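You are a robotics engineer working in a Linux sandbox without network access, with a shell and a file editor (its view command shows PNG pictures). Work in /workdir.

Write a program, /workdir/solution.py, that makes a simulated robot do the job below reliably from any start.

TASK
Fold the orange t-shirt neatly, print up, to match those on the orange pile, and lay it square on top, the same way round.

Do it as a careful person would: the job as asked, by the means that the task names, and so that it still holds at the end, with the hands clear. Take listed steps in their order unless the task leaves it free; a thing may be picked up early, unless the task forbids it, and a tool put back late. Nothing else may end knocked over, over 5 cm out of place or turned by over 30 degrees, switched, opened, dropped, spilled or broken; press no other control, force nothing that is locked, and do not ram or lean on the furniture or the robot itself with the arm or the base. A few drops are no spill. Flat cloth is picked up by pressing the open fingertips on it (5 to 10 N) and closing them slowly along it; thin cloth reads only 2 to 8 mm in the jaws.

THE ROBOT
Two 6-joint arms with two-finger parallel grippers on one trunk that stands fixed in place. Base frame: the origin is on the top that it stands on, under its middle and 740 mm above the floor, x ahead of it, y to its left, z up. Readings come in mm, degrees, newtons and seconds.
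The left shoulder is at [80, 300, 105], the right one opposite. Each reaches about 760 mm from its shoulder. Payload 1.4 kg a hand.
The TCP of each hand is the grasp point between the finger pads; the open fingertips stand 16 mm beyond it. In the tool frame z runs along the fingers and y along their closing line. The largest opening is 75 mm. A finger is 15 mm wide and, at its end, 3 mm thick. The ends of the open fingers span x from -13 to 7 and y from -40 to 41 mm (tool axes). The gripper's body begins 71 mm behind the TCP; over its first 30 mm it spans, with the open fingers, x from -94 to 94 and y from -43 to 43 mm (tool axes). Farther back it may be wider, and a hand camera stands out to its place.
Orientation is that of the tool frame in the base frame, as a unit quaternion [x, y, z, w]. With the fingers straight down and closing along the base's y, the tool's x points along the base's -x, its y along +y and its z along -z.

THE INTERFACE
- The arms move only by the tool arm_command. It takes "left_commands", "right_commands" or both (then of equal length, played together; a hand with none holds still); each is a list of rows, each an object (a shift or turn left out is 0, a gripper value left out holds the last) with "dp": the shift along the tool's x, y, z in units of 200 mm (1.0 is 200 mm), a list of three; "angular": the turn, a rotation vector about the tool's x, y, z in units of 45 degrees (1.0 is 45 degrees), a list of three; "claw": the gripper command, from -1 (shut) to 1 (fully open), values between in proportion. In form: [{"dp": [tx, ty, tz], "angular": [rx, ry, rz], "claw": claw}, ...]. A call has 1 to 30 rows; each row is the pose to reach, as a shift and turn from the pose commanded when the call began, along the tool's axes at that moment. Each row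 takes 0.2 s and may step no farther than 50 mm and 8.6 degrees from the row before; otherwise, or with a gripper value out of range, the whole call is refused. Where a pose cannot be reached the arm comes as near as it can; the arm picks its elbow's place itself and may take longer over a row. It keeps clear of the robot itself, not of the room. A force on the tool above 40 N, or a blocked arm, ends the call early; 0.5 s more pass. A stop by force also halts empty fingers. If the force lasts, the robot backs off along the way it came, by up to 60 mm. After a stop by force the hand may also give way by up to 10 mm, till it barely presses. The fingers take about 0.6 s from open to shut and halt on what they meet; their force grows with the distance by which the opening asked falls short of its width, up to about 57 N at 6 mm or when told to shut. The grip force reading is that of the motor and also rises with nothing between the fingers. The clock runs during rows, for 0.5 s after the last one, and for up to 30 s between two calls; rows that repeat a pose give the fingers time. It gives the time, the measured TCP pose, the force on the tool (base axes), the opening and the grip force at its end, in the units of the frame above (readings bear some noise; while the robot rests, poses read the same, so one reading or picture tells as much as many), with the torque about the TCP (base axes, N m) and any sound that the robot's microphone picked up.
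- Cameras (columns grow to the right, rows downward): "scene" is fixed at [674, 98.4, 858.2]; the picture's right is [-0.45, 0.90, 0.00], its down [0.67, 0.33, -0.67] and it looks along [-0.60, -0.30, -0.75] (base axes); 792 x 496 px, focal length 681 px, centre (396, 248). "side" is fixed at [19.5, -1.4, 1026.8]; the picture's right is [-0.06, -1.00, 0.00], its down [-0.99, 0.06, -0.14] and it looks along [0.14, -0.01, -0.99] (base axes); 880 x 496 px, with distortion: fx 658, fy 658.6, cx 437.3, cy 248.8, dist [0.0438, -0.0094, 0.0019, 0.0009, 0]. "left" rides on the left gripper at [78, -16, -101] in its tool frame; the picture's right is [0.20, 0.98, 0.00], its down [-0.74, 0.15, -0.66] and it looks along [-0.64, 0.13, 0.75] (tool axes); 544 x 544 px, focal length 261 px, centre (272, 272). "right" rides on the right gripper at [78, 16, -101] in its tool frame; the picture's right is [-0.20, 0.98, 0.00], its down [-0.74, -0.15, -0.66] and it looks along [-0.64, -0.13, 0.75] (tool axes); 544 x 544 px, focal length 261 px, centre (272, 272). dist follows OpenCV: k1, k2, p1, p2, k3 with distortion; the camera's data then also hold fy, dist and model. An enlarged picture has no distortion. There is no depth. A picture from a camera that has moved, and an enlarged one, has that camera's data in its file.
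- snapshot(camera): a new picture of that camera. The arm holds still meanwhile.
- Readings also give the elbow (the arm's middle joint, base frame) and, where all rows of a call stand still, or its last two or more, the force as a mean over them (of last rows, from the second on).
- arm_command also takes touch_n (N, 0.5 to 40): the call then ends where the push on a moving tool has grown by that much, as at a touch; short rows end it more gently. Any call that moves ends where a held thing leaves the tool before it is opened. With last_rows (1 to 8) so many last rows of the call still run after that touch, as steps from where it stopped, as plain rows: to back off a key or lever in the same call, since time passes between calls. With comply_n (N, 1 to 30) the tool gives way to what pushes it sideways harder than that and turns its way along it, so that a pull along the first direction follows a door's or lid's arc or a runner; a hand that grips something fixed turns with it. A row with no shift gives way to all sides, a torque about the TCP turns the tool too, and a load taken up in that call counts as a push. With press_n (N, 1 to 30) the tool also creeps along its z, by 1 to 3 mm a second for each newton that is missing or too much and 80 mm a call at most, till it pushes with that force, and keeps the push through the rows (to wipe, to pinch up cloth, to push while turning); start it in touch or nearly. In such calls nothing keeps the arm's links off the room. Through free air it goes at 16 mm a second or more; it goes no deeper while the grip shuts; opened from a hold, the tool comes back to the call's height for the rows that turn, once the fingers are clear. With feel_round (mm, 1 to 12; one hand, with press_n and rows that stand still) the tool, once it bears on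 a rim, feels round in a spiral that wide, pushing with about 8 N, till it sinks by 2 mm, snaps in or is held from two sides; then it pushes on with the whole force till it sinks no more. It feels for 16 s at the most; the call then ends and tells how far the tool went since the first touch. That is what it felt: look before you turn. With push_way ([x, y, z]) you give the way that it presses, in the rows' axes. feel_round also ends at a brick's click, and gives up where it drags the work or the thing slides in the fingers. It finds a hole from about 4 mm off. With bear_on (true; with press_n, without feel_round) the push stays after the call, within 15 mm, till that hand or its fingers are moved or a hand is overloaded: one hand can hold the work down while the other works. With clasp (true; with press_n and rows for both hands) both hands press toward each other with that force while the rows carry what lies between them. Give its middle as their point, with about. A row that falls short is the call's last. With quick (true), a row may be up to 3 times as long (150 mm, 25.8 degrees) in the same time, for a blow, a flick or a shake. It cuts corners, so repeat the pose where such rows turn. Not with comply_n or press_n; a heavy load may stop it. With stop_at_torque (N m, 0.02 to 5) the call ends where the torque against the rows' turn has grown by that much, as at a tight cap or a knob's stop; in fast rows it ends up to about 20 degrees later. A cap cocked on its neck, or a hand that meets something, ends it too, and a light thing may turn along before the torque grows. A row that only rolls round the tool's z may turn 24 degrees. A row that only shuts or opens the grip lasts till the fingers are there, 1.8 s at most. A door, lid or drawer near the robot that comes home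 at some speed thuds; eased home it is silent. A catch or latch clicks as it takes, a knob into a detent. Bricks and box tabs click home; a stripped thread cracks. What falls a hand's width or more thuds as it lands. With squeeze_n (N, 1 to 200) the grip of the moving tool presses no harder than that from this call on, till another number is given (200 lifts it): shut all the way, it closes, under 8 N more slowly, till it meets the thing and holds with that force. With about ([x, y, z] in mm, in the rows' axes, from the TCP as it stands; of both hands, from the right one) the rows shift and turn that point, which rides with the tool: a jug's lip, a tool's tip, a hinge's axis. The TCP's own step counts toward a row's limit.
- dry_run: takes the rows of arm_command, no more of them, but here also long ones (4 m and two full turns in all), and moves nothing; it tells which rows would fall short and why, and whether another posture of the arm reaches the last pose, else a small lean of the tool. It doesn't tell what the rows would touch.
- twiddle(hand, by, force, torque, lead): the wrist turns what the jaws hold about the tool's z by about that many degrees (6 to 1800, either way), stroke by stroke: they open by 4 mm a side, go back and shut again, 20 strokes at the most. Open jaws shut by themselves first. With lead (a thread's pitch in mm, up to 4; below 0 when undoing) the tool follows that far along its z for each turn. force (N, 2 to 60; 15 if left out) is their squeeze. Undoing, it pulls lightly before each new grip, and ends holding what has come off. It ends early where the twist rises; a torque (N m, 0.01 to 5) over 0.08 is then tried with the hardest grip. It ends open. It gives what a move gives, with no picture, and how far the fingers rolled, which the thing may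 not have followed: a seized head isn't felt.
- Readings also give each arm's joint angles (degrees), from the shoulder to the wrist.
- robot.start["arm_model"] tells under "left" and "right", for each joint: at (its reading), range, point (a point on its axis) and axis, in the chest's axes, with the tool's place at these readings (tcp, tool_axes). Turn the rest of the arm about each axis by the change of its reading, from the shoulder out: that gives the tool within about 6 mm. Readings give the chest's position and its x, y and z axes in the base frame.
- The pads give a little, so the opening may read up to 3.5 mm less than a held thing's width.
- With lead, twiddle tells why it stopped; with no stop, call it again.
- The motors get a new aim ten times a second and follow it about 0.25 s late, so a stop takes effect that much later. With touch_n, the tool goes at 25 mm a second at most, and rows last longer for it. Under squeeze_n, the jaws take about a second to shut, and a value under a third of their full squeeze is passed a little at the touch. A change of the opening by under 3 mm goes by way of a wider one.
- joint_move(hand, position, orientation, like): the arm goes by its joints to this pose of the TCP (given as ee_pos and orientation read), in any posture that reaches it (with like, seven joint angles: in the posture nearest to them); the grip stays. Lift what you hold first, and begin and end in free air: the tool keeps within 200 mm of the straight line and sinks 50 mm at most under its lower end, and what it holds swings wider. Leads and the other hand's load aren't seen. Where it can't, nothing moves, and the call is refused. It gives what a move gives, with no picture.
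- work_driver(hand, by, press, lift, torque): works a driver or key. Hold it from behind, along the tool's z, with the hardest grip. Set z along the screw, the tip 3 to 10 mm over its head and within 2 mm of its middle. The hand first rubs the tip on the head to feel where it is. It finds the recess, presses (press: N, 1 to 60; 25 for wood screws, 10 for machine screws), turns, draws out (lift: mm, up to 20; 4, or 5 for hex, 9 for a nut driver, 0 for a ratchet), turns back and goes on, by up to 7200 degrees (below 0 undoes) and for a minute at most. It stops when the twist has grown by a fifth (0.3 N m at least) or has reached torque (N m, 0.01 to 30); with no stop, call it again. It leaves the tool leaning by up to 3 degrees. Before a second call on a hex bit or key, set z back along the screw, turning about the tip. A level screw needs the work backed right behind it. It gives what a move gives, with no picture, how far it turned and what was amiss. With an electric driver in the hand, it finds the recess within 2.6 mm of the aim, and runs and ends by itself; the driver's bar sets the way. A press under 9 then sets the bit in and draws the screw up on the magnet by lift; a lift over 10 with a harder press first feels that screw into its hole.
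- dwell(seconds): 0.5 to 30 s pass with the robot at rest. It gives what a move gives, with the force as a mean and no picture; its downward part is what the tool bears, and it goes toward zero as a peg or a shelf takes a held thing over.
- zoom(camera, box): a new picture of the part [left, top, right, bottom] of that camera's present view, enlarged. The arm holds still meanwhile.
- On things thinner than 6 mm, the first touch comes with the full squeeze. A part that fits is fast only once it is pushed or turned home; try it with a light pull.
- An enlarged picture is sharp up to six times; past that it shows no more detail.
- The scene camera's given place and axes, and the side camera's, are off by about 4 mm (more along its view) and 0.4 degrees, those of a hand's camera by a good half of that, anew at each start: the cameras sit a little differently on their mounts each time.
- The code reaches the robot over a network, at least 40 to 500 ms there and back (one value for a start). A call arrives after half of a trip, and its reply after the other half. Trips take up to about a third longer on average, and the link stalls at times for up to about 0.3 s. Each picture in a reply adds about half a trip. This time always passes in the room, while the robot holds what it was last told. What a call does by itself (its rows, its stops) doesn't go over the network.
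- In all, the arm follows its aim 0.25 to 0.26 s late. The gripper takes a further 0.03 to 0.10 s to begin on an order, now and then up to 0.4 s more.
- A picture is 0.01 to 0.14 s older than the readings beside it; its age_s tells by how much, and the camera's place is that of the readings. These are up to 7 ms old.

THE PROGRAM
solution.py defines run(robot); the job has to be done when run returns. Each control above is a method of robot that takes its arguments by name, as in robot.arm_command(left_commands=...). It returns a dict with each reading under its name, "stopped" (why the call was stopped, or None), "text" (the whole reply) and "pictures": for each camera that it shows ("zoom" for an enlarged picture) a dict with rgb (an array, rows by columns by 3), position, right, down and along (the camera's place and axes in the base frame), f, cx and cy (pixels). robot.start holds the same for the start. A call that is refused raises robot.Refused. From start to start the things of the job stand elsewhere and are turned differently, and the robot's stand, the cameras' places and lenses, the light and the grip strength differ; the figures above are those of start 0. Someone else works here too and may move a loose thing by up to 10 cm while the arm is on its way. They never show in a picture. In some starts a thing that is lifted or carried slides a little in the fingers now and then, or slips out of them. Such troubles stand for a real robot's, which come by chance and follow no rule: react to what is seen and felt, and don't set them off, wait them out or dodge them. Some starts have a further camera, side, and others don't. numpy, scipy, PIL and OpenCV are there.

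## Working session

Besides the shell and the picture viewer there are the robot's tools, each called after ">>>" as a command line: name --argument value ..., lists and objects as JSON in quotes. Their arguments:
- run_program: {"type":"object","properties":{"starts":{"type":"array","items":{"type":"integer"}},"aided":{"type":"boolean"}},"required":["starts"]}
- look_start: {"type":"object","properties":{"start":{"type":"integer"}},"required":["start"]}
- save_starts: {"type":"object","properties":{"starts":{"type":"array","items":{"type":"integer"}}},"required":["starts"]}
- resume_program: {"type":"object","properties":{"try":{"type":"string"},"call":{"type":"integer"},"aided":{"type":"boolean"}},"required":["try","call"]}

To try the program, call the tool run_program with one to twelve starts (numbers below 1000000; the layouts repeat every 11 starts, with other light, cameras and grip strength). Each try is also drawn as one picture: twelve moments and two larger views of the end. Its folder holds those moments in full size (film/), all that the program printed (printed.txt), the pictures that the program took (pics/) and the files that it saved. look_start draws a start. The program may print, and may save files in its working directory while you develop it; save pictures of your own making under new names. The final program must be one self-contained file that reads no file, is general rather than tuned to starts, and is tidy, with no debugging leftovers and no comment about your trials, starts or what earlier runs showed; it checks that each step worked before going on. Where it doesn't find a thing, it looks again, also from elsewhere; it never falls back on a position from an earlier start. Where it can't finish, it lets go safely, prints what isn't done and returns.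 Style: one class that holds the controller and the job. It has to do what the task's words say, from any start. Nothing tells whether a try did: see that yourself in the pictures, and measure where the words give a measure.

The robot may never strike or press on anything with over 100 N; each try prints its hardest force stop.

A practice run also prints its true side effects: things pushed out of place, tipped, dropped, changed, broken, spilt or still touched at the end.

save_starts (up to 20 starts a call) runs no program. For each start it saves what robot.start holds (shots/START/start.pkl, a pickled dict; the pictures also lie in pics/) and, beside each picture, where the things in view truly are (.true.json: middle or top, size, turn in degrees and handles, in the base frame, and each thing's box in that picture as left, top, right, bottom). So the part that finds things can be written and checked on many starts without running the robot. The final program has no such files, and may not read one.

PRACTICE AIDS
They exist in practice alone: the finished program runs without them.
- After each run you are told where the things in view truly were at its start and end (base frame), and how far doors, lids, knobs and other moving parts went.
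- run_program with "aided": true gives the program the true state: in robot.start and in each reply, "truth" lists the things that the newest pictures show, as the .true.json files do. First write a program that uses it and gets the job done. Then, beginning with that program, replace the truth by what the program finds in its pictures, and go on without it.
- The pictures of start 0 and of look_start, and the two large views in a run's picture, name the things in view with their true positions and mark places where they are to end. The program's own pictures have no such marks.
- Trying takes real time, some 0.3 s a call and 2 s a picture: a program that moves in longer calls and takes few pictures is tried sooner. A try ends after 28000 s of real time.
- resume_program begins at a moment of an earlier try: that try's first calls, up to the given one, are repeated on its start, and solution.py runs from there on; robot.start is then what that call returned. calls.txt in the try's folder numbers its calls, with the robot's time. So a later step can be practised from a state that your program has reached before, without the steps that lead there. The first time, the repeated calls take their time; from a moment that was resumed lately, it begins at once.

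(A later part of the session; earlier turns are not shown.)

```bash
cd /workdir && sed -n 1,290p src/d_job.py
```

```text
    # ------------------------------------------------------- spreading the shirt

    def pinch_tip(self, view, tip, hands=HANDS):
        """Pinch a tip with the hand that suits it best; gives that hand, or None after a miss."""
        grip = self.grip_at(view, tip)
        return next(iter(self.pinch_any(*({hand: grip} for hand in hands)) or [None]))

    def draw_out(self, hand):
        """Let the shirt hang from one hand, then trail it across the table."""
        def to(x, y, z):
            at = [x, SIDE[hand] * y, z]
            return {hand: {'at': at, 'yaw': self.outward(hand, at), 'lean': 0}}

        self.move(to(290, 50, 350), to(290, -30, 600))
        self.move(to(290, -30, 490), to(290, -30, 610), to(290, -30, 490), to(290, -30, 600), quick=True)
        self.move(to(270, -170, 540), to(310, 290, 60))

    def take_ends(self, view, tip):
        """Take the shirt by a tip and by the end that then hangs lowest; false where that fails."""
        hand = self.pinch_tip(view, tip)
        for again in (True, True, False):
            if not hand:
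                return False
            self.draw_out(hand)
            for _ in range(2):
                view = self.look()
                distance = np.linalg.norm(view['points'] - self.pose(hand)[0][:2], axis=1)
                other = self.pinch_tip(view, view['points'][np.argmax(distance)], [OTHER[hand]])
                if other:
                    break
            if other and distance.max() > (400 if again else 250):
                return True
            self.release([hand])
            hand = other
        self.release()
        return False

    def hang_up(self, height, creased=False):
        """Raise the held edge level in front of the robot, pull it taut and shake the shirt out; gives its length.

        For a crease the hands turn along with it; else they face ahead.
        """
        left, right = (self.aim[hand][:2] for hand in HANDS)
        span, turn = np.linalg.norm(left - right), wrap(heading(left - right) - 90)
        legs = []
        for share, z in ((.1, 200), (.4, height - 100), (.7, height), (1, height)):
            middle = (1 - share) * (left + right) / 2 + share * np.array([385, 0])
            legs.append({})
            for hand in HANDS:
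                at = np.r_[middle + SIDE[hand] * span / 2 * towards(90 + (1 - share) * turn), z]
                at[0] = np.clip(at[0], 150 + .35 * z, self.wall - 70)
                yaw = self.aim[hand][3] - (share * turn if creased else min(1.5 * share, 1) * self.aim[hand][3])
                legs[-1][hand] = {'at': at, 'yaw': self.rolled(hand, at, yaw), 'lean': [0, -10 * SIDE[hand] * creased]}
        self.move(*legs)
        if not all(map(self.holds, HANDS)):
            raise RuntimeError('the shirt slipped from a hand')
        while span < 620:
            span += 40
            self.move({hand: {'at': [385, SIDE[hand] * span / 2, height]} for hand in HANDS})
            reached = self.pose('left')[0][1] - self.pose('right')[0][1]
            if span - reached > 20:
                break
        self.move(*({hand: {'at': [x, SIDE[hand] * (reached + 8) / 2, height]} for hand in HANDS}
                    for x in (310, 420, 310, 385)), quick=True)
        return reached + 8

    def lay_down(self, span, path, turn=0):
        """Take the hands, side by side and turned by an angle, through places for the middle between them."""
        apart = np.r_[span / 2 * towards(90 + turn), 0]
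        self.move(*({hand: {'at': (at := middle + SIDE[hand] * apart), 'yaw': self.rolled(hand, at, self.aim[hand][3] + turn)}
                     for hand in HANDS} for middle in path))

    def lay_across(self, away=False):
        """Hang the shirt up from both hands and lay it down towards the robot, or away; true where a short edge is held."""
        span = self.hang_up(540)
        short = span < 375
        hang, far = (460, min(self.edge - 5, self.wall - 80, 500)) if short else (370, min(self.limit, 500))
        near = (115 if far > 460 else 100) + np.clip(span - 350, 0, 200) * .55
        first, last = (175, far) if away else (far, near)
        middle = (first + last) / 2 if short else last
        height, slack = hang - abs(middle - first), max(hang - 50 - abs(last - first), 0)
        self.lay_down(span, [(first, 0, hang + 60), (first, 0, hang), (middle, 0, max(height, 50)),
                             (middle, 0, max(height - slack, 50)), (last, 0, 50)])
        return short

    def better_grip(self, view):
        """With the shirt laid down in both hands, take one step towards holding both hem corners.

        A hem that lies free is taken at once; a free hem corner pairs with the one that is held;
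        holding both sleeves frees the hem. False where no such grip was got.
        """
        ends = {hand: self.pose(hand)[0][:2] for hand in HANDS}
        hem = self.find_hem(view)
        if hem:
            self.release(rest=False)
            return self.pinch_hem(view, hem)
        sleeve, corner = self.find_sleeve(view), self.find_corner(view, ends)
        tip = sleeve[0] if sleeve else view['points'][np.argmax(view['points'][:, 0])]
        hand = min(HANDS, key=lambda h: np.linalg.norm(ends[h] - (sleeve[1] if sleeve else tip)))
        if sleeve and np.linalg.norm(ends[hand] - tip) > 310:
            hand = OTHER[hand]
        elif corner and not (sleeve and np.linalg.norm(corner[0] - tip) < 60):
            tip, hand = corner[0], OTHER[corner[1]]
        elif tip[0] < ends[hand][0] + 90:
            return False
        self.release([hand], rest=False)
        return bool(self.pinch_tip(view, tip, [hand]))

    def pinch_hem(self, view, corners):
        corners = sorted(corners, key=lambda corner: -corner[1])
        return bool(self.pinch_any({hand: self.grip_at(view, corner) for hand, corner in zip(HANDS, corners)}))

    def open_out(self, attempt):
        """Work round the shirt till it lies flat, print up; gives the heading of its hem, or None."""
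        view = self.look()
        hem, sleeve = self.find_hem(view), self.find_sleeve(view)
        outermost = view['points'][np.argmax(view['points'] @ towards(70 * np.sin(2.4 * attempt)))]
        down = None
        if self.pinch_hem(view, hem) if hem else self.take_ends(view, sleeve[0] if sleeve and attempt else outermost):
            for _ in range(7):
                short = self.lay_across()
                view = self.look()
                _, slack, body, sleeves = self.fit_pattern(view, 180)
                if short and body < 32 and sleeves < 72 and slack < 160:
                    down = 180 if self.find_flask(view) is not None else 0
                    if not down:
                        self.lay_across(away=True)
                    break
                if not self.better_grip(view):
                    break
            self.release()
        return down

    # ----------------------------------------------------------------- folding

    def halve(self, down):
        """Hang the flat shirt up by its middle and lay it with its lower half under; gives it as measure does."""
        view = self.look()
        lie = self.read_lie(view, down)
        across, along = self.in_pattern(lie, view['points']).T
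        sides = np.percentile(across[np.abs(along - MIDDLE - 10) < 10], [1, 99])
        self.note('sides', lie, sides)
        if np.abs(np.abs(sides) - HEM[0]).max() > 45:
            raise RuntimeError('the shirt does not lie flat')
        spots = sorted(self.on_table(lie, np.c_[sides + [30, -30], [MIDDLE] * 2]), key=lambda spot: -spot[1])
        if not self.pinch_any({hand: (spot, lie[2] + 90) for hand, spot in zip(HANDS, spots)},
                              play=10, least=dict.fromkeys(HANDS, TWO_LAYERS), view=view):
            raise RuntimeError('the middle could not be pinched')
        span, way = self.hang_up(330, creased=True), towards(down)[0] * self.hem_side
        centre = np.array([min(310, self.limit - 135 - 30 * towards(down)[0]), 60 * way])
        turn = 25 * way  # Aslant, so that both hands get at its side.
        self.lay_down(span, [np.r_[centre + (120 - back) * towards(down + turn), z] for back, z in HALVING], turn)
        self.release()
        return self.measure(down + turn)

    def measure(self, down):
        """The shirt folded in half, with its fold roughly towards `down`: the view of it, its pose and its length."""
        view = self.look(10)
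        lie = self.read_lie(view, down)
        flask, text, slices = self.on_table(lie, (0, FLASK_DOWN)), lie[2], np.arange(-85, 86, 10)
        for _ in range(3):
            across, along = self.in_pattern(lie, view['points']).T
            ends = np.array([along[np.abs(across - middle) < 3].max(initial=0) for middle in slices])
            slope, bottom = np.polyfit(slices, ends, 1)
            down = lie[2] + np.degrees(np.arctan(slope))
            lie = np.r_[flask - FLASK_DOWN * towards(down), down]
        top = np.percentile(along[np.abs(across) < 75], .3)
        self.note('measured', lie, text, top, bottom, np.std(ends), across.min(), across.max(),
                  'tops', np.int_([along[np.abs(across - middle) < 3].min(initial=999) for middle in range(-160, 161, 20)]))
        self.stage('half', self.on_table(lie, (0, 120)), 270)
        if abs(bottom - top - FOLDED_LENGTH) > 20 or not -22 < top < 18 or np.std(ends) > 7:
            raise RuntimeError('the shirt did not fold neatly in half')
        return {'view': view, 'pose': np.r_[self.on_table(lie, (0, (top + bottom) / 2)), down + 180],
                'length': bottom - top, 'flask': FLASK_DOWN - (top + bottom) / 2}

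    def take_side(self, half, side, target):
        """Pinch both ends of the fold line on the shirt's left (1) or right side, so that it can be turned to a pose.

        Gives the hold: the line's middle with the collar's heading, and each hand's place along the line,
        the cloth that it has to spare across it, its error of aim and its yaw.
        """
        line, last = (np.r_[self.on_packet(pose, (0, side * SIDE_FOLD)), pose[2]] for pose in (half['pose'], target))
        ends = dict(zip(HANDS[::-self.hem_side], (half['length'] / 2 - 41, 18 - half['length'] / 2)))
        grips = {}
        for hand, end in ends.items():
            rolls = np.array([pose[2] - self.outward(hand, self.on_packet(pose, (end, 0))) for pose in (line, last)])
            back = min(0, 180, key=lambda back: (np.abs(wrap(rolls + back)) * [1.2, 1]).max())
            grips[hand] = self.on_packet(line, (end, 0)), line[2] + back
        pinched = self.pinch_any(grips, lift=20, play=10, backs=[0], view=half['view'],
                                 least=dict(zip(ends, (FOUR_LAYERS, TWO_LAYERS))))
        if not pinched:
            raise RuntimeError('the side could not be pinched')
        hold = {'line': line, 'side': side}
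        for hand, (error, jaw) in pinched.items():
            at, axes = self.pose(hand)
            along, across = self.in_packet(line, (at + 14 * axes[:, 2])[:2] + error)
            hold[hand] = {'along': along, 'spare': side * across - (jaw - JAW) / 2,
                          'error': self.in_packet(line, line[:2] + error), 'yaw': self.aim[hand][3] - line[2]}
        self.note('hold', hold)
        return hold

    def stop(self, hold, line, z, upright, error=0):
        """The hands' (place, yaw) for holding the shirt's side along a line.

        `upright` is how nearly the cloth hangs, and `error` the share of the hands' error at the pinch that is left.
        """
        stop = {}
        for hand in HANDS:
            grip = hold[hand]
            place = np.array([grip['along'] + (1 - error) * 5 * np.sign(grip['along']), (1 - upright) * hold['side'] * grip['spare']])
            tip = np.r_[self.on_packet(line, place - error * grip['error']), z + upright * grip['spare']]
            stop[hand] = tip, self.rolled(hand, tip, grip['yaw'] + line[2])
        return stop

    def follow(self, legs):
        """Carry the cloth in both hands leg by leg, making up for the arms' sag but not for the cloth's pull."""
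        for leg in legs:
            along = unit(leg['left']['at'] - leg['right']['at'])
            pull = (self.lag('left') - self.lag('right')) @ along / 2 * along
            self.move({**{hand: {**leg[hand], 'at': leg[hand]['at'] + [.7, .7, 1] * (self.lag(hand) - SIDE[hand] * pull)}
                          for hand in HANDS}, 'step': 25})
            if not all(map(self.holds, HANDS)):
                raise RuntimeError('the shirt slipped from a hand')

    def fold_sides(self, hold, target, path, height=0):
        """Hang the shirt up by the held side and lay it at a pose: the other side first, then the body back over it.

        The held side's sleeve trails under the body.
        """
        begin, side = hold['line'], hold['side']
        target = np.r_[target[:2], begin[2] + wrap(target[2] - begin[2])]
        lines = [(np.r_[self.on_packet(target, (0, side * (SIDE_FOLD - GATHERED - back))), target[2]], height + z, min(z / 200, 1))
                 for back, z in path + LETTING_GO]
        peeled, (first, top, _) = np.r_[self.on_packet(begin, (0, -side * 90)), begin[2]], lines[0]
        stops = [self.stop(hold, begin + k * (peeled - begin), z, k, 1)
                 for k, z in ((.2, 70), (.5, 130), (.8, 190), (1, 250), (1, 310), (1, 365))]
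        stops += [self.stop(hold, peeled + k * (first - peeled), top, 1, 1 - k)
                  for k in np.linspace(0, 1, 2 + int(abs(target[2] - begin[2]) / 10))]
        *legs, down, opening, away = self.keep_apart(stops + [self.stop(hold, *line) for line in lines[1:]])
        self.move(*({**leg, 'step': 30} for leg in legs[:len(stops)]))
        self.stage('hang', target, 300)
        self.follow(legs[len(stops):] + [down, down])
        self.stage('lay', target, 200)
        self.move({**{hand: {'by': opening[hand]['at'] - down[hand]['at'], 'lean': opening[hand]['lean'], 'jaw': JAW} for hand in HANDS},
                   'rows': 4, 'slowly': True}, {**away, 'step': 15})
        self.release()

    def set_aside(self, half):
        """Lay the halved shirt sideways, off the pile's side, which leaves the middle of the table to the pile."""
        target = np.array([min(self.limit + 5, 450) - SIDE_FOLD, -160 * self.pile_side, -90 * self.hem_side])
        self.fold_sides(self.take_side(half, self.hem_side, target), target, ASIDE)
        return self.measure(target[2] + 180)

    def prepare(self, attempt):
        """Get the shirt flat, folded in half and set aside; gives it as measure does, or None."""
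        down = self.open_out(attempt)
        return None if down is None else self.set_aside(self.halve(down))

    # --------------------------------------------------------------- the pile

    @property
    def near_hand(self):
        return HANDS[self.pile_side < 0]

    @staticmethod
    def on_packet(pose, point):
        """A point (towards the collar, to the left of that) of a folded shirt at pose (x, y, heading of the collar)."""
        return pose[:2] + point[0] * towards(pose[2]) + point[1] * towards(pose[2] + 90)

    @staticmethod
    def in_packet(pose, points):
        return (points - pose[:2]) @ towards(pose[2] + np.array([0, 90])).T

    def beyond(self, pose, points):
        """How far points lie outside a folded shirt at that pose."""
        return (np.abs(self.in_packet(pose, points)) - [FOLDED_LENGTH / 2, FOLDED_WIDTH / 2]).max(-1)

    def viewpoint(self, hand, centre, radius):
        """A goal from which the hand's camera sees a disc past the fingers, as nearly from above as may be."""
        picture = self.robot.start['pictures'][hand]
        at, axes = (np.array(self.robot.start[hand + '_ee_pos']),
                    Rotation.from_quat(self.robot.start[hand + '_orientation']).as_matrix())
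        mount = axes.T @ (picture['position'] - at)
        optics = axes.T @ np.array([picture[axis] for axis in ('right', 'down', 'along')]).T
        swing, reach, z, roll, tip, nod = (grid.ravel() for grid in np.meshgrid(
            self.outward(hand, centre) + np.arange(-45, 46, 15), np.arange(170, 421, 50), np.arange(220, 381, 40),
            np.arange(-100, 101, 25), np.arange(5, 56, 10), (0, -15, -30)))
        at = np.c_[BASE[hand][:2] + reach[:, None] * towards(swing), z]
        yaw = swing + roll
        lean = tip[:, None] * towards(swing) + nod[:, None] * towards(yaw)
```

```bash
cd /workdir && sed -n 290,560p src/d_job.py; cat src/z_dev.py
```

```text
        lean = tip[:, None] * towards(swing) + nod[:, None] * towards(yaw)
        axes = tool_axes(yaw, lean)
        rim = np.c_[centre + radius * towards(np.arange(0, 360, 30)), np.full(12, 45)]
        eye = at + axes @ mount
        ray = (rim - eye[:, None]) @ (axes @ optics)
        column, row = (ray[..., k] / np.maximum(ray[..., 2], 1) * picture['f'] for k in (0, 1))
        outside = np.maximum.reduce([np.abs(column) - picture['cx'] + 15, -row - picture['cy'] + 15, row + 25]).max(1)
        cost = 5 * np.maximum(outside, 0) + np.linalg.norm(eye[:, :2] - centre, axis=1) + .3 * z
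        k = np.argmin(np.where(self.free(hand, at, axes), cost, np.inf))
        return {'at': at[k], 'yaw': yaw[k], 'lean': lean[k], 'jaw': 75}

    def overlook(self, hand, near, top, radius=185):
        """The folded shirt near a place, from above: its pose and its points as (towards the collar, left); or None."""
        self.swing(hand, self.viewpoint(hand, near, radius))
        picture = self.snapshot(hand)
        flask, collar, points = self.read_print(picture, near, top)
        if collar is None:
            return None
        pose, eye = np.r_[self.on_packet(np.r_[flask, collar], -FLASK), collar], np.asarray(picture['position'])
        return pose, self.in_packet(pose, points + (points - eye[:2]) * 14 / (eye[2] - top))  # The outline lies lower.

    def find_pile(self):
        """Look for the pile on both sides of the robot; it settles which way round the shirt is folded."""
        shown = sum(self.top_view(self.snapshot(camera), PILE_TOP)[0] * np.sign(MAP_Y) * (np.abs(np.abs(MAP_Y) - 550) < 130)
                    for camera in self.cameras).sum()
        for x, hand in product((170, 330, 60), sorted(HANDS, key=lambda hand: -SIDE[hand] * shown)):
            found = self.overlook(hand, np.array([x, 530 * SIDE[hand]]), PILE_TOP, 230)
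            self.swing(hand, self.resting(hand))
            if found and SIDE[hand] * found[0][1] > 300:
                self.pile, self.pile_side = found[0], SIDE[hand]
                self.hem_side = SIDE[hand] if abs(wrap(self.pile[2])) < 90 else -SIDE[hand]
                return True
        return False

    def locate_top(self, top):
        """The pile's uppermost shirt, as overlook gives it. Its print is also read from close by, where tilt does not tell."""
        hand, near, found = self.near_hand, self.pile[:2], None
        for radius, aside in ((185, 0), (215, 0), (250, 60), (250, -60)):
            found = self.overlook(hand, near + [aside, 0], top, radius) or found
            if found and np.linalg.norm(found[0][:2] - near) < 45:
                break
            near = found[0][:2] if found else near
        if not found:
            raise RuntimeError('the print on the pile does not show')
        flask = self.on_packet(found[0], FLASK)
        yaw = self.outward(hand, flask)
        self.swing(hand, {'at': np.r_[flask + 30 * towards(yaw), top + 60], 'yaw': yaw, 'lean': 0, 'jaw': 75})
        close = self.read_print(self.snapshot(hand), flask, top)[0]
        if close is not None and np.linalg.norm(close - flask) < 55:
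            found[0][:2] += close - flask
        return found

    def locate_pile(self):
        """Update the pile's pose; gives the points of all that is orange there."""
        seen, points = self.locate_top(self.top)
        collar = self.pile[2] + wrap(seen[2] - self.offset[2] - self.pile[2])
        self.pile = np.r_[self.on_packet(np.r_[seen[:2], collar], -self.offset), collar]
        return self.on_packet(seen, points.T[..., None])

    def stroke(self, pose, shift):
        """How the near hand slides the pile by a shift, its fingers square to a side and in line with the middle.

        Gives (cost, first goal, last place), with the fingertips at the height of the table.
        """
        hand, way, distance = self.near_hand, heading(shift), np.linalg.norm(shift)
        skew = wrap(way - pose[2], 90)
        half = (FOLDED_LENGTH if abs(wrap(way - pose[2], 180)) < 45 else FOLDED_WIDTH) / 2
        tips = pose[:2] + (np.linspace(-35, distance, 5) - (half + 8) / np.cos(np.radians(skew)))[:, None] * towards(way)
        foot = BASE[hand][:2] + np.array(list(product((-35, 35), np.arange(-100, 101, 25))))
        room = self.beyond(pose, foot - np.linspace(0, 1, 11)[:, None, None] * shift).min(1)
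        room = room.min() + max(25 - room[0], 0)
        if room < 0 or cdist(tips, foot).min() < 70 or cdist(tips, BASE[hand][None, :2]).min() < 160:
            return np.inf, None, None
        tip, back = (grid.ravel() for grid in np.meshgrid(np.arange(-25, 6, 5.), (0, 180)))
        outward = self.outward(hand, tips[2])
        yaw, lean = outward + wrap(way - skew + back - outward), tip[:, None] * towards(way - skew)
        axes = np.repeat(tool_axes(yaw, lean), 5, 0)
        at = np.tile(np.c_[tips, np.zeros(5)], (len(yaw), 1)) - 16 * axes[:, :, 2]
        cost = ((tip - 4) / np.where(back, 9, 4)) ** 2 + (skew / 18) ** 2 + np.exp(3 - room / 6)
        cost[~self.free(hand, at + 8 * UP, axes).reshape(-1, 5).all(1)] = np.inf
        k = np.argmin(cost)
        return cost[k], {'at': at[5 * k], 'yaw': yaw[k], 'lean': lean[k], 'jaw': 75}, at[5 * k + 4]

    def next_stroke(self, goal):
        """The shift that begins the best way of one or two strokes round the arm's foot to a pose; None where none helps."""
        start, offset = np.r_[self.pile[:2], goal[2]], goal[:2] - self.pile[:2]
        ways = towards(goal[2] + np.add.outer(np.arange(0, 360, 90), np.arange(-28, 29, 7)))
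        routes = [[way * (way @ offset)] for way in ways.reshape(-1, 2) if way @ offset > 15]
        for side, turn in product(range(4), (1, 3)):
            for pair in map(np.array, product(ways[side], ways[(side + turn) % 4])):
                lengths = np.linalg.solve(pair.T, offset)
                if lengths.min() > 25:
                    routes.append(pair * lengths[:, None])
        best = (offset @ offset / 150, None)
        for shifts in routes:
            cost, pose = np.sum((offset - np.sum(shifts, 0)) ** 2) / 150, start
            for shift in shifts:
                if cost < best[0]:
                    cost += 2.5 + self.stroke(pose, shift)[0]
                    pose = pose + np.r_[shift, 0]
            if cost < best[0]:
                best = cost, shifts[0]
        return best[1]

    def feel_table(self, hand, goal):
        """Lower the fingertips to a goal on the table; gives the height that they read there, or None on the pile."""
        above = goal['at'] + (self.top + 45) * UP
        self.swing(hand, {**goal, 'at': above})
        for height in sorted({self.top - 20, PILE_TOP - 20, 0}, reverse=True):
            self.move({hand: {'at': goal['at'] + height * UP}, 'step': 15})
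            if self.lag(hand)[2] < -18:
                self.move({hand: {'at': above}})
                return None
        self.move({hand: {'by': -14 * UP}})
        return self.pose(hand)[0][2] - goal['at'][2]

    def push(self, begin, end):
        """Push the pile's lowest shirt along, with the open fingertips just clear of the table, where they would jam."""
        hand, way = self.near_hand, unit(end - begin['at'])
        for back in (0, 25):
            start = begin['at'] - back * way
            floor = self.feel_table(hand, {**begin, 'at': start})
            if floor is not None:
                break
        else:
            raise RuntimeError('the fingers came down on the pile')
        height = floor + 13
        self.move({hand: {'at': start + height * UP}})
        with suppress(RuntimeError):  # A stroke that is stopped is made up for by the next one.
            for at in np.linspace(start, end + 8 * way, 2 + int(np.linalg.norm(end - start) / 45))[1:]:
                self.move({hand: {'at': at + height * UP}, 'step': 15})
                jammed = self.lag(hand) @ way > 28
                height = max(height + (3 if jammed else .5 * (floor + 7 + at[2] - self.pose(hand)[0][2])), floor + 9)
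        self.move({hand: {'by': 5 * UP - 35 * way}}, {hand: {'by': (self.top + 35) * UP}})

    def slide_pile(self, goal):
        """Slide the pile as near to a pose as strokes bring it; gives its points as last seen."""
        points = self.locate_pile() if self.unsure else None
        for _ in range(9):
            shift = self.next_stroke(goal)
            if shift is None:
                break
            _, begin, end = self.stroke(np.r_[self.pile[:2], goal[2]], shift)
            left = shift * (.45 if np.linalg.norm(shift) > 215 else 0)  # A long way is checked midway.
            self.unsure = True
            self.push(begin, end - np.r_[left, 0])
            self.pile = np.r_[self.pile[:2] + shift - left, goal[2]]
            points = self.locate_pile()
        self.unsure = False
        self.swing(self.near_hand, self.resting(self.near_hand))
        return points

    def fetch_pile(self, half):
        """Slide the pile up to the halved shirt, where both hands reach it one behind the other."""
        self.locate_pile()
        if self.home is None:
            self.home = self.pile
        x = 325 + .3 * self.pile_side * wrap(self.home[2], 180)
        places = [np.array([x, self.pile_side * y, self.home[2]]) for y in range(115, 201, 5)]
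        cloth = half['view']['outline']
        self.slide_pile(next((place for place in places if self.beyond(place, cloth).min() > 45), places[-1]))

    def return_pile(self):
        """Slide the pile back to where it stood; true where it is there."""
        self.slide_pile(self.home)
        return np.linalg.norm(self.pile[:2] - self.home[:2]) < 35

    # ----------------------------------------------------------------- stacking

    def misfit(self, half, target, before):
        """The worst measure, in mm, of how the folded shirt lies on the pile, which looked as `before` without it."""
        cloth = self.top_view(self.snapshot(self.cameras[0]), EDGE_HEIGHT)[0]
        added = ndimage.binary_opening(cloth & ~ndimage.binary_dilation(before, iterations=2)) & (np.abs(MAP_Y) < 380)
        overhang = self.beyond(target, np.c_[MAP_X[added], MAP_Y[added]]).max(initial=0)
        seen, _ = self.locate_top(PACKET_TOP)
        self.swing(self.near_hand, self.resting(self.near_hand))
        self.top, self.offset = PACKET_TOP, np.r_[self.in_packet(self.pile, seen[:2]), wrap(seen[2] - self.pile[2])]
        shift = self.in_packet(self.pile, self.on_packet(seen, FLASK)) + [half['flask'], 0]
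        self.stage('laid', self.pile, 190)
        self.note('laid', self.offset, 'shift', shift, 'overhang', overhang)
        return max(overhang, .8 * np.abs(shift).max(), 2 * abs(self.offset[2]))

    def stack(self, half):
        """Fold the halved shirt's sides under as it is laid on the pile; gives its misfit."""
        self.fetch_pile(half)
        half, target = self.measure(half['pose'][2] + 180), self.pile
        picture = self.snapshot(self.cameras[0])
        flask, collar, _ = self.read_print(picture, self.on_packet(target, FLASK), PILE_TOP)
        if collar is not None and np.linalg.norm(flask - self.on_packet(target, FLASK)) < 35:
            target = np.r_[self.on_packet(np.r_[flask, target[2]], -FLASK), target[2]]
        self.note('target', target, collar)
        before = self.top_view(picture, EDGE_HEIGHT)[0]
        self.fold_sides(self.take_side(half, -self.hem_side, target), target, STACKING, PILE_TOP)
        return self.misfit(half, target, before)

    def clear_pile(self):
        """Take the shirt off the pile, or from beside it, and set it down in the middle of the table."""
        view = self.look()
        away = self.beyond(self.pile, view['points'])
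        if away.max() > 90:
            hand = self.pinch_tip(view, view['points'][np.argmax(away)])
        else:
            grips = ({self.near_hand: (self.pile[:2], self.pile[2] + turn)} for turn in (0, 90))
            hand = self.pinch_any(*grips, height=PILE_TOP + 10) and self.near_hand
        if not hand:
            return False
        for at in (np.r_[self.aim[hand][:2], 250], [290, 120 * self.pile_side, 560], [300, -60 * self.pile_side, 560],
                   [300, -60 * self.pile_side, 110]):
            self.move({hand: {'at': self.ahead(at), 'yaw': self.outward(hand, self.ahead(at)), 'lean': 0}})
        self.release([hand])
        self.top, self.offset, self.unsure = PILE_TOP, np.zeros(3), True
        return True

    # ------------------------------------------------------------------ the job

    def stage(self, *a):
        pass

    note = stage

    def attempt(self, step, *arguments):
        """A step's result; where it goes wrong, the hands let go and return to rest, and the result is None."""
        try:
            return step(*arguments)
        except (RuntimeError, self.robot.Refused) as trouble:
            print('Trouble:', trouble)
            self.recover()
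            return None

    def job(self):
        """Fold and stack the shirt, afresh where it does not come out right; gives what is left undone."""
        self.recover()
        self.survey_table()
        if not any(self.attempt(self.find_pile) for _ in range(2)):
            return 'the pile was not found, so the shirt is not folded'
        for tries_left in range(self.TRIES - 1, -1, -1):
            half = next(filter(None, (self.attempt(self.prepare, attempt) for attempt in range(8))), None)
            if not half:
                return 'the shirt could not be folded neatly and is not on the pile'
            misfit = self.attempt(self.stack, half)
            square = misfit is not None and misfit < 18
            if not square and tries_left:
                any(self.attempt(self.clear_pile) for _ in range(3))
            if self.home is not None and not any(self.attempt(self.return_pile) for _ in range(3)):
                return 'the pile is not back in its place' + ('' if square else ', and the shirt is not square on it')
            if square:
                return None
        return 'the shirt does not lie square on the pile'

    TRIES = 4

    def run(self):
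        try:
            undone = self.job()
        except (RuntimeError, self.robot.Refused) as trouble:
            undone = f'the work was broken off: {trouble}'
            with suppress(RuntimeError, self.robot.Refused):
                self.recover()
        print(f'Not done: {undone}.' if undone else 'The shirt lies folded on its pile.')


def run(robot):
    ShirtFolder(robot).run()


import os, pickle, time, traceback
class Spy:
    def __init__(s,robot): s.r=robot; s.start=robot.start; s.Refused=robot.Refused; s.n=0; s.f=open('log.txt','w'); s.t0=time.time(); s.truth=None; s.pile=None; s.piles={}; s.clock=0; s.note(robot.start)
    def note(s,r):
        for t in r.get('truth') or []:
            if t['name']=='orange t-shirt': s.truth=t
            if t['name'].startswith('folded'): s.piles[t['centre'][2]>22]=t
            if t['name'].startswith('folded') and t['centre'][2]>22: s.pile=t
    def say(s,*a): print(*[np.round(x,1).tolist() if isinstance(x,(np.ndarray,float,np.floating)) else x for x in a],file=s.f,flush=True)
    def __getattr__(s,name):
        def call(**k):
            r=getattr(s.r,name)(**k); s.n+=1; s.note(r); s.clock=r.get('clock') or s.clock
            odd=[l[:260] for l in r['text'].split('\n') if not l.startswith(('left_','right_','left joints','right joints','stops so','chest','clock','truth'))]
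            if name=='arm_command':
                import sys; fr=sys._getframe(); names=[]
                while fr: names.append(fr.f_code.co_name); fr=fr.f_back
                hs=[h for h in HANDS if h+'_commands' in k]
                s.say('#%d'%s.n,'/'.join([n for n in names if n not in('call','move','wrapped')][:2][::-1]),len(k[hs[0]+'_commands']),'t=%.0f/%.0f'%(s.clock,time.time()-s.t0),*['%s%s F%s w%s'%(h[0],np.int_(r[h+'_ee_pos']).tolist(),np.int_(r[h+'_contact_force']).tolist(),r[h+'_grip_width']) for h in hs],odd or '')
            elif name not in('snapshot','zoom') and 'every row' not in r['text']: s.say('#%d'%s.n,name,odd)
            return r
        return call
class Dev(ShirtFolder):
    def px(s,p): return int((860-p[1])/2),int((680-p[0])/2)
    def flush(s):
        if getattr(s,'im',None) is not None: cv2.imwrite(s.imname,s.im[20:330,230:630])
    def look(s,*a):
        import sys; v=super().look(*a); r=s.robot; who=sys._getframe(1).f_code.co_name
        s.im=np.ascontiguousarray(v['rgb'][...,::-1]); s.imname='v%03d_%s.png'%(r.n,who)
        if r.truth:
            for p,t in zip(r.truth['own_corners']+[r.truth['neck']],'HHSSN'): cv2.putText(s.im,t,(s.px(p)[0]-3,s.px(p)[1]+3),0,0.3,(255,255,255),1)
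            r.say('   T',np.int_(r.truth['own_corners']).tolist(),np.int_(r.truth['neck']).tolist(),r.truth['lies_open'],r.truth['top_z'])
        r.say('   look',who,'area',v['mask'].sum()*4,'print',v['print'].sum())
        pickle.dump(dict(mask=np.packbits(v['mask']),seen=np.packbits(v['seen']),rgb=cv2.imencode('.jpg',v['rgb'],[1,97])[1],truth=r.truth,edge=s.edge,wall=s.wall),open(s.imname[:-3]+'pkl','wb'))
        s.flush(); return v
    def fit_pattern(s,v,down):
        lie,k,b,sl=super().fit_pattern(v,down); s.robot.say('   fit',down,lie,float(k),float(b),float(sl))
        if b<55:
            P=np.vstack([PATTERN[::-1]*[-1,1],PATTERN]); P=P-np.outer(P[:,1]>260,[0,k])
            cv2.polylines(s.im,[np.array([s.px(p) for p in s.on_table(lie,P)])],False,(0,255,0),1); cv2.putText(s.im,'%.0f %.0f %.0f'%(k,b,sl),(470,45),0,.7,(0,255,255),1); s.flush()
        return lie,k,b,sl
    def pinch_any(s,*c,**k):
        for g in c[0].values(): cv2.circle(s.im,s.px(g[0]),6,(255,255,0),2)
        s.flush(); o=super().pinch_any(*c,**k)
        if not o: s.robot.say('   NOPINCH',c)
        return o
    def hang_up(s,*a,**k):
        if s.robot.clock>s.t0+s.limit_t and a[0]>500 or s.robot.clock>s.t0+s.limit_t+150: raise TimeoutError
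        o=super().hang_up(*a,**k); s.robot.say('   span',o)
        if a[0]<500: cv2.imwrite('z%03d_hang.jpg'%s.robot.n,s.snapshot('scene')['rgb'][...,::-1]); s.robot.say('   STAGE mid',s.robot.truth)
        return o
    limit_t=400
    def pinch(s,goals,*a):
        ok=super().pinch(goals,*a); s.robot.say('   PINCH',ok,*[(h,np.int_(g['at'][:2]).tolist(),int(g.get('yaw',0)),np.int_(g.get('lean',0)).tolist()) for h,g in goals.items()]); return ok
    def stage(s,name,pose,half):
        s.closeup(name,pose,half,50 if name in('hang','zed','laid') else 10); s.robot.say('   STAGE',name,s.robot.truth)
    def note(s,*a):
        s.robot.say('   NOTE',*a); s.robot.say('   slabs',s.slabs(),'believed',s.pile)
    def slabs(s): return [np.int_(np.r_[t['centre'][:2],wrap(t['yaw']+90)]).tolist() for k,t in sorted(s.robot.piles.items())]
    def read_print(s,p,near,top):
        o=super().read_print(p,near,top); n=s.robot.n; cv2.imwrite('h%03d.jpg'%n,p['rgb'][...,::-1]); pickle.dump(dict(p=p,near=near,top=top,piles=s.robot.piles,truth=s.robot.truth,pose={h:s.pose(h) for h in HANDS}),open('h%03d.pkl'%n,'wb'))
        s.robot.say('   read',o[0],o[1],o[2] is not None and len(o[2])*4); return o
    def aim_error(s,hand,view,spot):
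        snap=s.snapshot; p=snap(hand); s.snapshot=lambda c:p; o=super().aim_error(hand,view,spot); del s.snapshot; n=s.robot.n
        cv2.imwrite('a%03d.jpg'%n,p['rgb'][...,::-1]); pickle.dump(dict(p=p,mask=view['mask'],spot=spot,hand=hand,pose={h:s.pose(h) for h in HANDS}),open('a%03d.pkl'%n,'wb')); s.robot.say('   aim',hand,o); return o
    def return_pile(s):
        return True if s.SKIP else super().return_pile()
    SKIP=False
    def locate_pile(s,*a):
        o=super().locate_pile(*a); s.robot.say('   located',s.pile,'slabs',s.slabs()); return o
    def push(s,b,e):
        w=unit((e-b['at'])[:2]); s.robot.say('   push',int(heading(w)),int(np.linalg.norm(e-b['at'])-35),'skew',int(wrap(heading(w)-s.pile[2],90)),'lean',int(round(np.linalg.norm(b['lean'])*np.sign(b['lean']@w))),'from',s.pile); super().push(b,e)
    def next_stroke(s,goal):
        s.robot.say('   route',goal); return super().next_stroke(goal)
    def feel_table(s,*a):
        o=super().feel_table(*a); s.robot.say('   floor',o); return o
    def attempt(s,step,*a):
        try: return step(*a)
        except (RuntimeError,s.robot.Refused) as e:
            s.robot.say('   TROUBLE',step.__name__,str(e)[:200]); print('Trouble %.0f:'%s.robot.clock,step.__name__,str(e)[:100]); s.recover()
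    TRIES=1
    def closeup(s,name,c,half=200,z=10):
        for cam in s.cameras:
            p=s.robot.start['pictures'][cam]; P=np.array([[c[0]+i*half,c[1]+j*half,z] for i in(-1,1) for j in(-1,1)]); u,v,_=s.project(p,P); h,w=p['rgb'].shape[:2]
            box=[int(max(u.min(),0)),int(max(v.min(),0)),int(min(u.max(),w)),int(min(v.max(),h))]
            if box[2]-box[0]>40 and box[3]-box[1]>40:
                q=s.robot.zoom(camera=cam,box=box)['pictures']['zoom']; nm='z%03d_%s_%s'%(s.robot.n,name,cam); cv2.imwrite(nm+'.jpg',q['rgb'][...,::-1],[1,97])
                pickle.dump(dict(p={k:v for k,v in q.items() if k!='rgb'},pose={h:s.pose(h) for h in HANDS},truth=s.robot.truth,piles=s.robot.piles,pile=s.pile),open(nm+'.pkl','wb'))
    def job(s):
        s.t0=s.robot.start['clock']
        if s.t0>100: s.rest_joints={h:[0,25,0,75,80,90,0] for h in HANDS}
        if s.t0>100 and s.state['left_grip_width']<10: s.release()
        if s.t0>300:
            s.recover(); s.survey_table(); s.pile=s.home=np.array([341.,-120,0]); s.fetch_pile=lambda h:None
            print(s.attempt(s.stack,{'pose':np.array([0,0,90.])})); s.closeup('end',s.pile,190,50); return
        o=super().job(); s.closeup('end',s.pile,190,50); print('t',s.robot.clock); return o
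    def open_out(s,attempt):
        if s.t0>100:
            if attempt: raise TimeoutError
            return 180
        return super().open_out(attempt)
    def find_pile(s):
        o=super().find_pile()
        s.robot.say('edge',s.edge,s.wall,s.pile,s.pile_side,s.hem_side); return o
def run(robot):
    spy=Spy(robot)
    if 'left' not in (robot.start.get('pictures') or {}) or 'scene' not in robot.start['pictures']:
        spy.start=dict(robot.start); spy.start['pictures']={c:spy.snapshot(camera=c)['pictures'][c] for c in('side','scene','left','right')}
    try: Dev(spy).run()
    except TimeoutError: print('out of time')
    except Exception: print(traceback.format_exc()[-700:])
```

```bash
cd /workdir && for s in 28 25 32; do echo == $s; grep -n -E "fit|TROUBLE|edge" runs/033_start$s/log.txt | head -12 | cut -c1-160; done; grep -n -B6 -A4 -m1 -E "fit 180 .* [0-9.]+ [12]?[0-9]\.[0-9] [0-6]?[0-9]\.[0-9]$" runs/033_start28/log.txt | cut -c1-200; sed -n 60,85p runs/033_start28/calls.txt; cat dev/mockx.py; cat dev/fin.py
```

```text
== 28
10:edge 604.0 604.0 [186.6, -558.4, 17.5] -1 -1
32:   fit 180 [620.6, 8.8, 175.5] 13.0 228.3 284.9
46:   fit 180 [419.3, -0.8, 182.1] 195.0 32.7 79.1
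61:   fit 180 [498.0, 11.1, 183.5] 147.0 21.4 71.4
75:   fit 180 [547.6, -24.4, 178.4] 30.4 14.4 31.5
81:   TROUBLE prepare a move ended early (it fell short)
121:   fit 180 [490.0, 20.5, 178.8] 185.7 22.8 79.0
135:   fit 180 [522.0, -22.8, 179.3] 55.4 12.4 37.7
141:   TROUBLE prepare a move ended early (it fell short)
170:   fit 180 [437.0, 53.3, 184.0] 219.9 22.1 66.1
184:   fit 180 [532.0, -26.7, 179.7] 49.0 11.0 36.2
190:   TROUBLE prepare a move ended early (it fell short)
== 25
10:edge 600.0 600.0 [189.8, -601.1, -16.4] -1 -1
32:   fit 180 [360.4, -2.1, 183.5] 257.8 55.6 36.7
46:   fit 180 [437.3, 21.6, 192.2] 222.0 59.1 49.7
61:   fit 180 [478.1, -0.2, 179.8] 174.9 19.5 75.5
75:   fit 180 [536.3, -11.8, 178.5] 47.0 8.6 27.2
81:   TROUBLE prepare a move ended early (it fell short)
109:   fit 180 [448.0, 2.7, 185.7] 178.7 23.1 77.9
123:   fit 180 [533.1, -30.4, 176.7] 46.3 10.4 15.1
129:   TROUBLE prepare a move ended early (it fell short)
149:   fit 180 [445.7, 14.7, 181.8] 152.2 31.2 45.9
185:   TROUBLE prepare the shirt did not fold neatly in half
212:   fit 180 [410.3, 32.4, 179.4] 255.8 116.2 85.0
== 32
10:edge 602.0 602.0 [170.3, -559.9, 30.6] -1 -1
31:   fit 180 [616.0, 78.0, 180.0] 10.0 315.3 283.0
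45:   fit 180 [412.8, 0.3, 186.1] 196.5 51.2 89.1
60:   fit 180 [474.5, 3.7, 180.1] 174.8 18.1 72.9
74:   fit 180 [539.4, 1.1, 179.8] 42.5 12.6 27.0
80:   TROUBLE prepare a move ended early (it fell short)
100:   fit 180 [387.7, 22.6, 179.4] 209.1 16.7 58.5
114:   fit 180 [350.6, 8.0, 182.6] 280.0 47.1 29.8
127:   fit 180 [514.7, 19.2, 186.3] 118.9 18.2 87.1
141:   fit 180 [526.0, -6.1, 181.9] 57.4 13.2 61.2
173:   TROUBLE prepare the shirt did not fold neatly in half
192:   fit 180 [277.1, 11.9, 184.1] 284.9 53.6 51.2
69-#69 hang_up/hang_up 1 t=121/815 l[389, 177, 538] F[2, -4, 6] w2.4 r[389, -176, 538] F[3, 4, 6] w3.9 
70-#70 hang_up/hang_up 4 t=123/825 l[370, 171, 531] F[0, -1, -3] w2.4 r[373, -172, 533] F[-1, 1, -5] w3.9 
71-   span 362.3
72-#71 lay_across/lay_down 20 t=127/859 l[123, 164, 56] F[1, -3, 0] w2.4 r[123, -164, 56] F[1, 4, 0] w3.9 
73-   T [[143, -172, 44], [135, 163, 45], [449, 218, 4], [383, -245, 6]] [540, -43, 4] 0.8 50.0
74-   look open_out area 149872 print 0
75:   fit 180 [547.6, -24.4, 178.4] 30.4 14.4 31.5
76-#74 hang_up/hang_up 17 t=132/895 l[380, 172, 525] F[0, -2, -5] w2.2 r[380, -171, 525] F[0, 1, -7] w3.7 
77-#75 hang_up/hang_up 1 t=133/902 l[386, 184, 528] F[1, -7, 6] w2.4 r[385, -182, 528] F[-1, 5, -4] w3.7 
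78-#76 hang_up/hang_up 4 t=135/912 l[380, 174, 529] F[0, -1, -4] w2.2 r[377, -176, 530] F[0, 0, -4] w3.7 
79-   span 374.1
60 104.5 s snapshot
61 106.5 s arm_command
62 106.6 s dry_run
63 107.6 s arm_command
64 107.9 s dry_run
65 110.2 s arm_command
66 115.5 s arm_command
67 119.5 s arm_command
68 120.3 s arm_command
69 121.1 s arm_command
70 122.6 s arm_command
71 127.3 s arm_command
72 127.4 s snapshot
73 127.6 s snapshot
74 131.9 s arm_command
75 133.1 s arm_command
76 134.6 s arm_command
77 136.7 s arm_command
78 141.0 s arm_command
79 142.6 s arm_command
80 143.7 s arm_command
81 145.1 s arm_command
82 146.1 s arm_command
83 147.4 s joint_move
84 148.7 s joint_move
85 148.8 s snapshot
"""kinematic check of the whole job"""
exec(open('/workdir/dev/mock.py').read().split("def front(")[0])
np.set_printoptions(precision=1,suppress=True,legacy='1.25')
C=ShirtFolder
fmt=lambda g:[(h,np.int_(v['at']).tolist(),int(v['yaw']),np.int_(v['lean']).tolist()) for h,v in g.items()]
ka=C.keep_apart
def keep_apart(s,stops):
    o=ka(s,stops); B={h:solve_arm(h,np.array([g[h]['at'] for g in o]),tool_axes(np.array([g[h]['yaw'] for g in o]),np.array([g[h]['lean'] for g in o])))[1] for h in HANDS}
    print('   ka',len(o),'gap',int(np.diag(arm_gaps(B['left'],B['right'])).min()),'lean',[int(max(np.linalg.norm(g[h]['lean']) for g in o)) for h in HANDS],fmt(o[-1])); return o
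C.keep_apart=keep_apart
pi=C.pinch
def pinch(s,g,*a): print('   pinch',fmt(g),'gap',int(arm_gaps(*(solve_arm(h,*(p[None] for p in s.sent[h]))[1] for h in HANDS))[0,0])); return pi(s,g,*a)
C.pinch=pinch
def whole(edge,wall,pile,down,verbose,tilt=0,back=True,front=True):
    r,F=make(edge,wall,verbose); F.limit=edge-(12 if wall>1e4 else 56)
    T=dict(pile=np.array(pile,float),err=np.array([4,-8,2.]),top=None)
    F.snapshot=lambda c:dict(position=np.array([0,0,1e5])); F.top_view=lambda p,h:(MAP_Y*pile[1]>0,);F.aim_error=lambda h,v,sp:-.8*F.aim[h][4:6]; ft=F.feel_table; F.feel_table=lambda h,g:(ft(h,g),5)[1]
    def rp(p,near,top):
        P=T['pile'] if T['top'] is None else np.r_[F.on_packet(T['pile'],T['top']),T['pile'][2]+T['top'][2]]
        return F.on_packet(P,FLASK),P[2],F.on_packet(P,np.array(list(product((-122,0,122),(-107,107)))).T[...,None])
    F.read_print=rp; pu=F.push
    def push(b,e):
        w=unit((e-b['at'])[:2]); d=np.linalg.norm(e-b['at'])-35; print('   push',int(heading(w)),int(d),'skew',int(wrap(heading(w)-F.pile[2],90)),'lean',int(round(np.linalg.norm(b['lean'])*np.sign(b['lean']@w))),'yaw',int(b['yaw']),'from',F.pile); pu(b,e); T['pile'][:2]+=d*w
    F.push=push
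    F.look=lambda *a:poly(F.on_table(T['lie'],T['shape'])); F.read_lie=lambda v,d:T['lie'].copy()
    F.find_pile()
    if 'H' in os.environ: F.HX,F.HY,F.HT=map(float,os.environ['H'].split())
    far=min(edge-5,wall-80,500)
    if down==0 and front:
        r.span=340; assert F.pinch_any({'left':([F.limit-10,150],-135),'right':([F.limit-10,-150],135)}); F.lay_across(); F.lay_across(away=True); F.release()
    T['lie']=np.array([far if down else 170,20,down+tilt]); T['shape']=full; r.span=300
    ld=F.lay_down
    def lay_down(span,path,turn=0):
        ld(span,path,turn); d=down+turn+tilt/2; T['lie']=np.r_[path[-1][:2]-224*towards(d),d]; T['shape']=clip(-999,999,244)
    F.lay_down=lay_down; fs=F.fold_sides
    def fold_sides(hold,target,path,height=0):
        o=fs(hold,target,path,height); T['lie']=np.r_[F.on_packet(target,(122,0)),target[2]+180]; T['shape']=clip(*sorted((105*hold['side'],-170*hold['side'])),244)*[-1,1]*[-1,1]
        if height: P=target+T['err']; T['top']=np.r_[F.in_packet(T['pile'],P[:2]),P[2]-T['pile'][2]]
        return o
    F.fold_sides=fold_sides
    half=F.halve(down); print('  half',half['pose'],half['length'],half['flask'])
    half=F.set_aside(half); print('  aside',half['pose'],half['view']['points'].min(0),half['view']['points'].max(0))
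    if back:
        F.RELAY=float(os.environ.get('RELAY',20))
        print('  stack',F.stack(half),F.pile); print('  back',F.return_pile(),T['pile'],int(r.t))
if __name__=='__main__':
    import traceback
    for i in map(int,os.environ.get('ONLY','0 1 2 3 4 5 6 7 8 9 10').split()):
        for down in map(int,os.environ.get('DOWN','180').split()):
            print('==',i,PILES[i],down)
            try: whole(*PILES[i],down,bool(os.environ.get('V')),float(os.environ.get('TILT',0)),not os.environ.get('FRONT'))
            except (RuntimeError,AssertionError) as e: print('ERR',traceback.format_exc()[-500:])
import sys,pickle,glob,re,numpy as np
tw=lambda a:np.array([np.cos(np.radians(a)),np.sin(np.radians(a))])
for d in sys.argv[1:]:
    for f in sorted(glob.glob(d+'/z*_laid_side.pkl')+glob.glob(d+'/z*_end_side.pkl')):
        q=pickle.load(open(f,'rb')); p=q['piles'].get(True); t=q['truth']
        if not p or not t: continue
        a=p['yaw']+90; R=np.array([tw(a),tw(a+90)]); g=lambda x:np.int_((np.array(x)[...,:2]-p['centre'][:2])@R.T).tolist()
        print(f[5:-9],np.int_(p['centre'][:2]),a,'neck',g(t['neck']),'own',g(t['own_corners']),'ext',g(t['corners']),'top',t['top_z'])
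```

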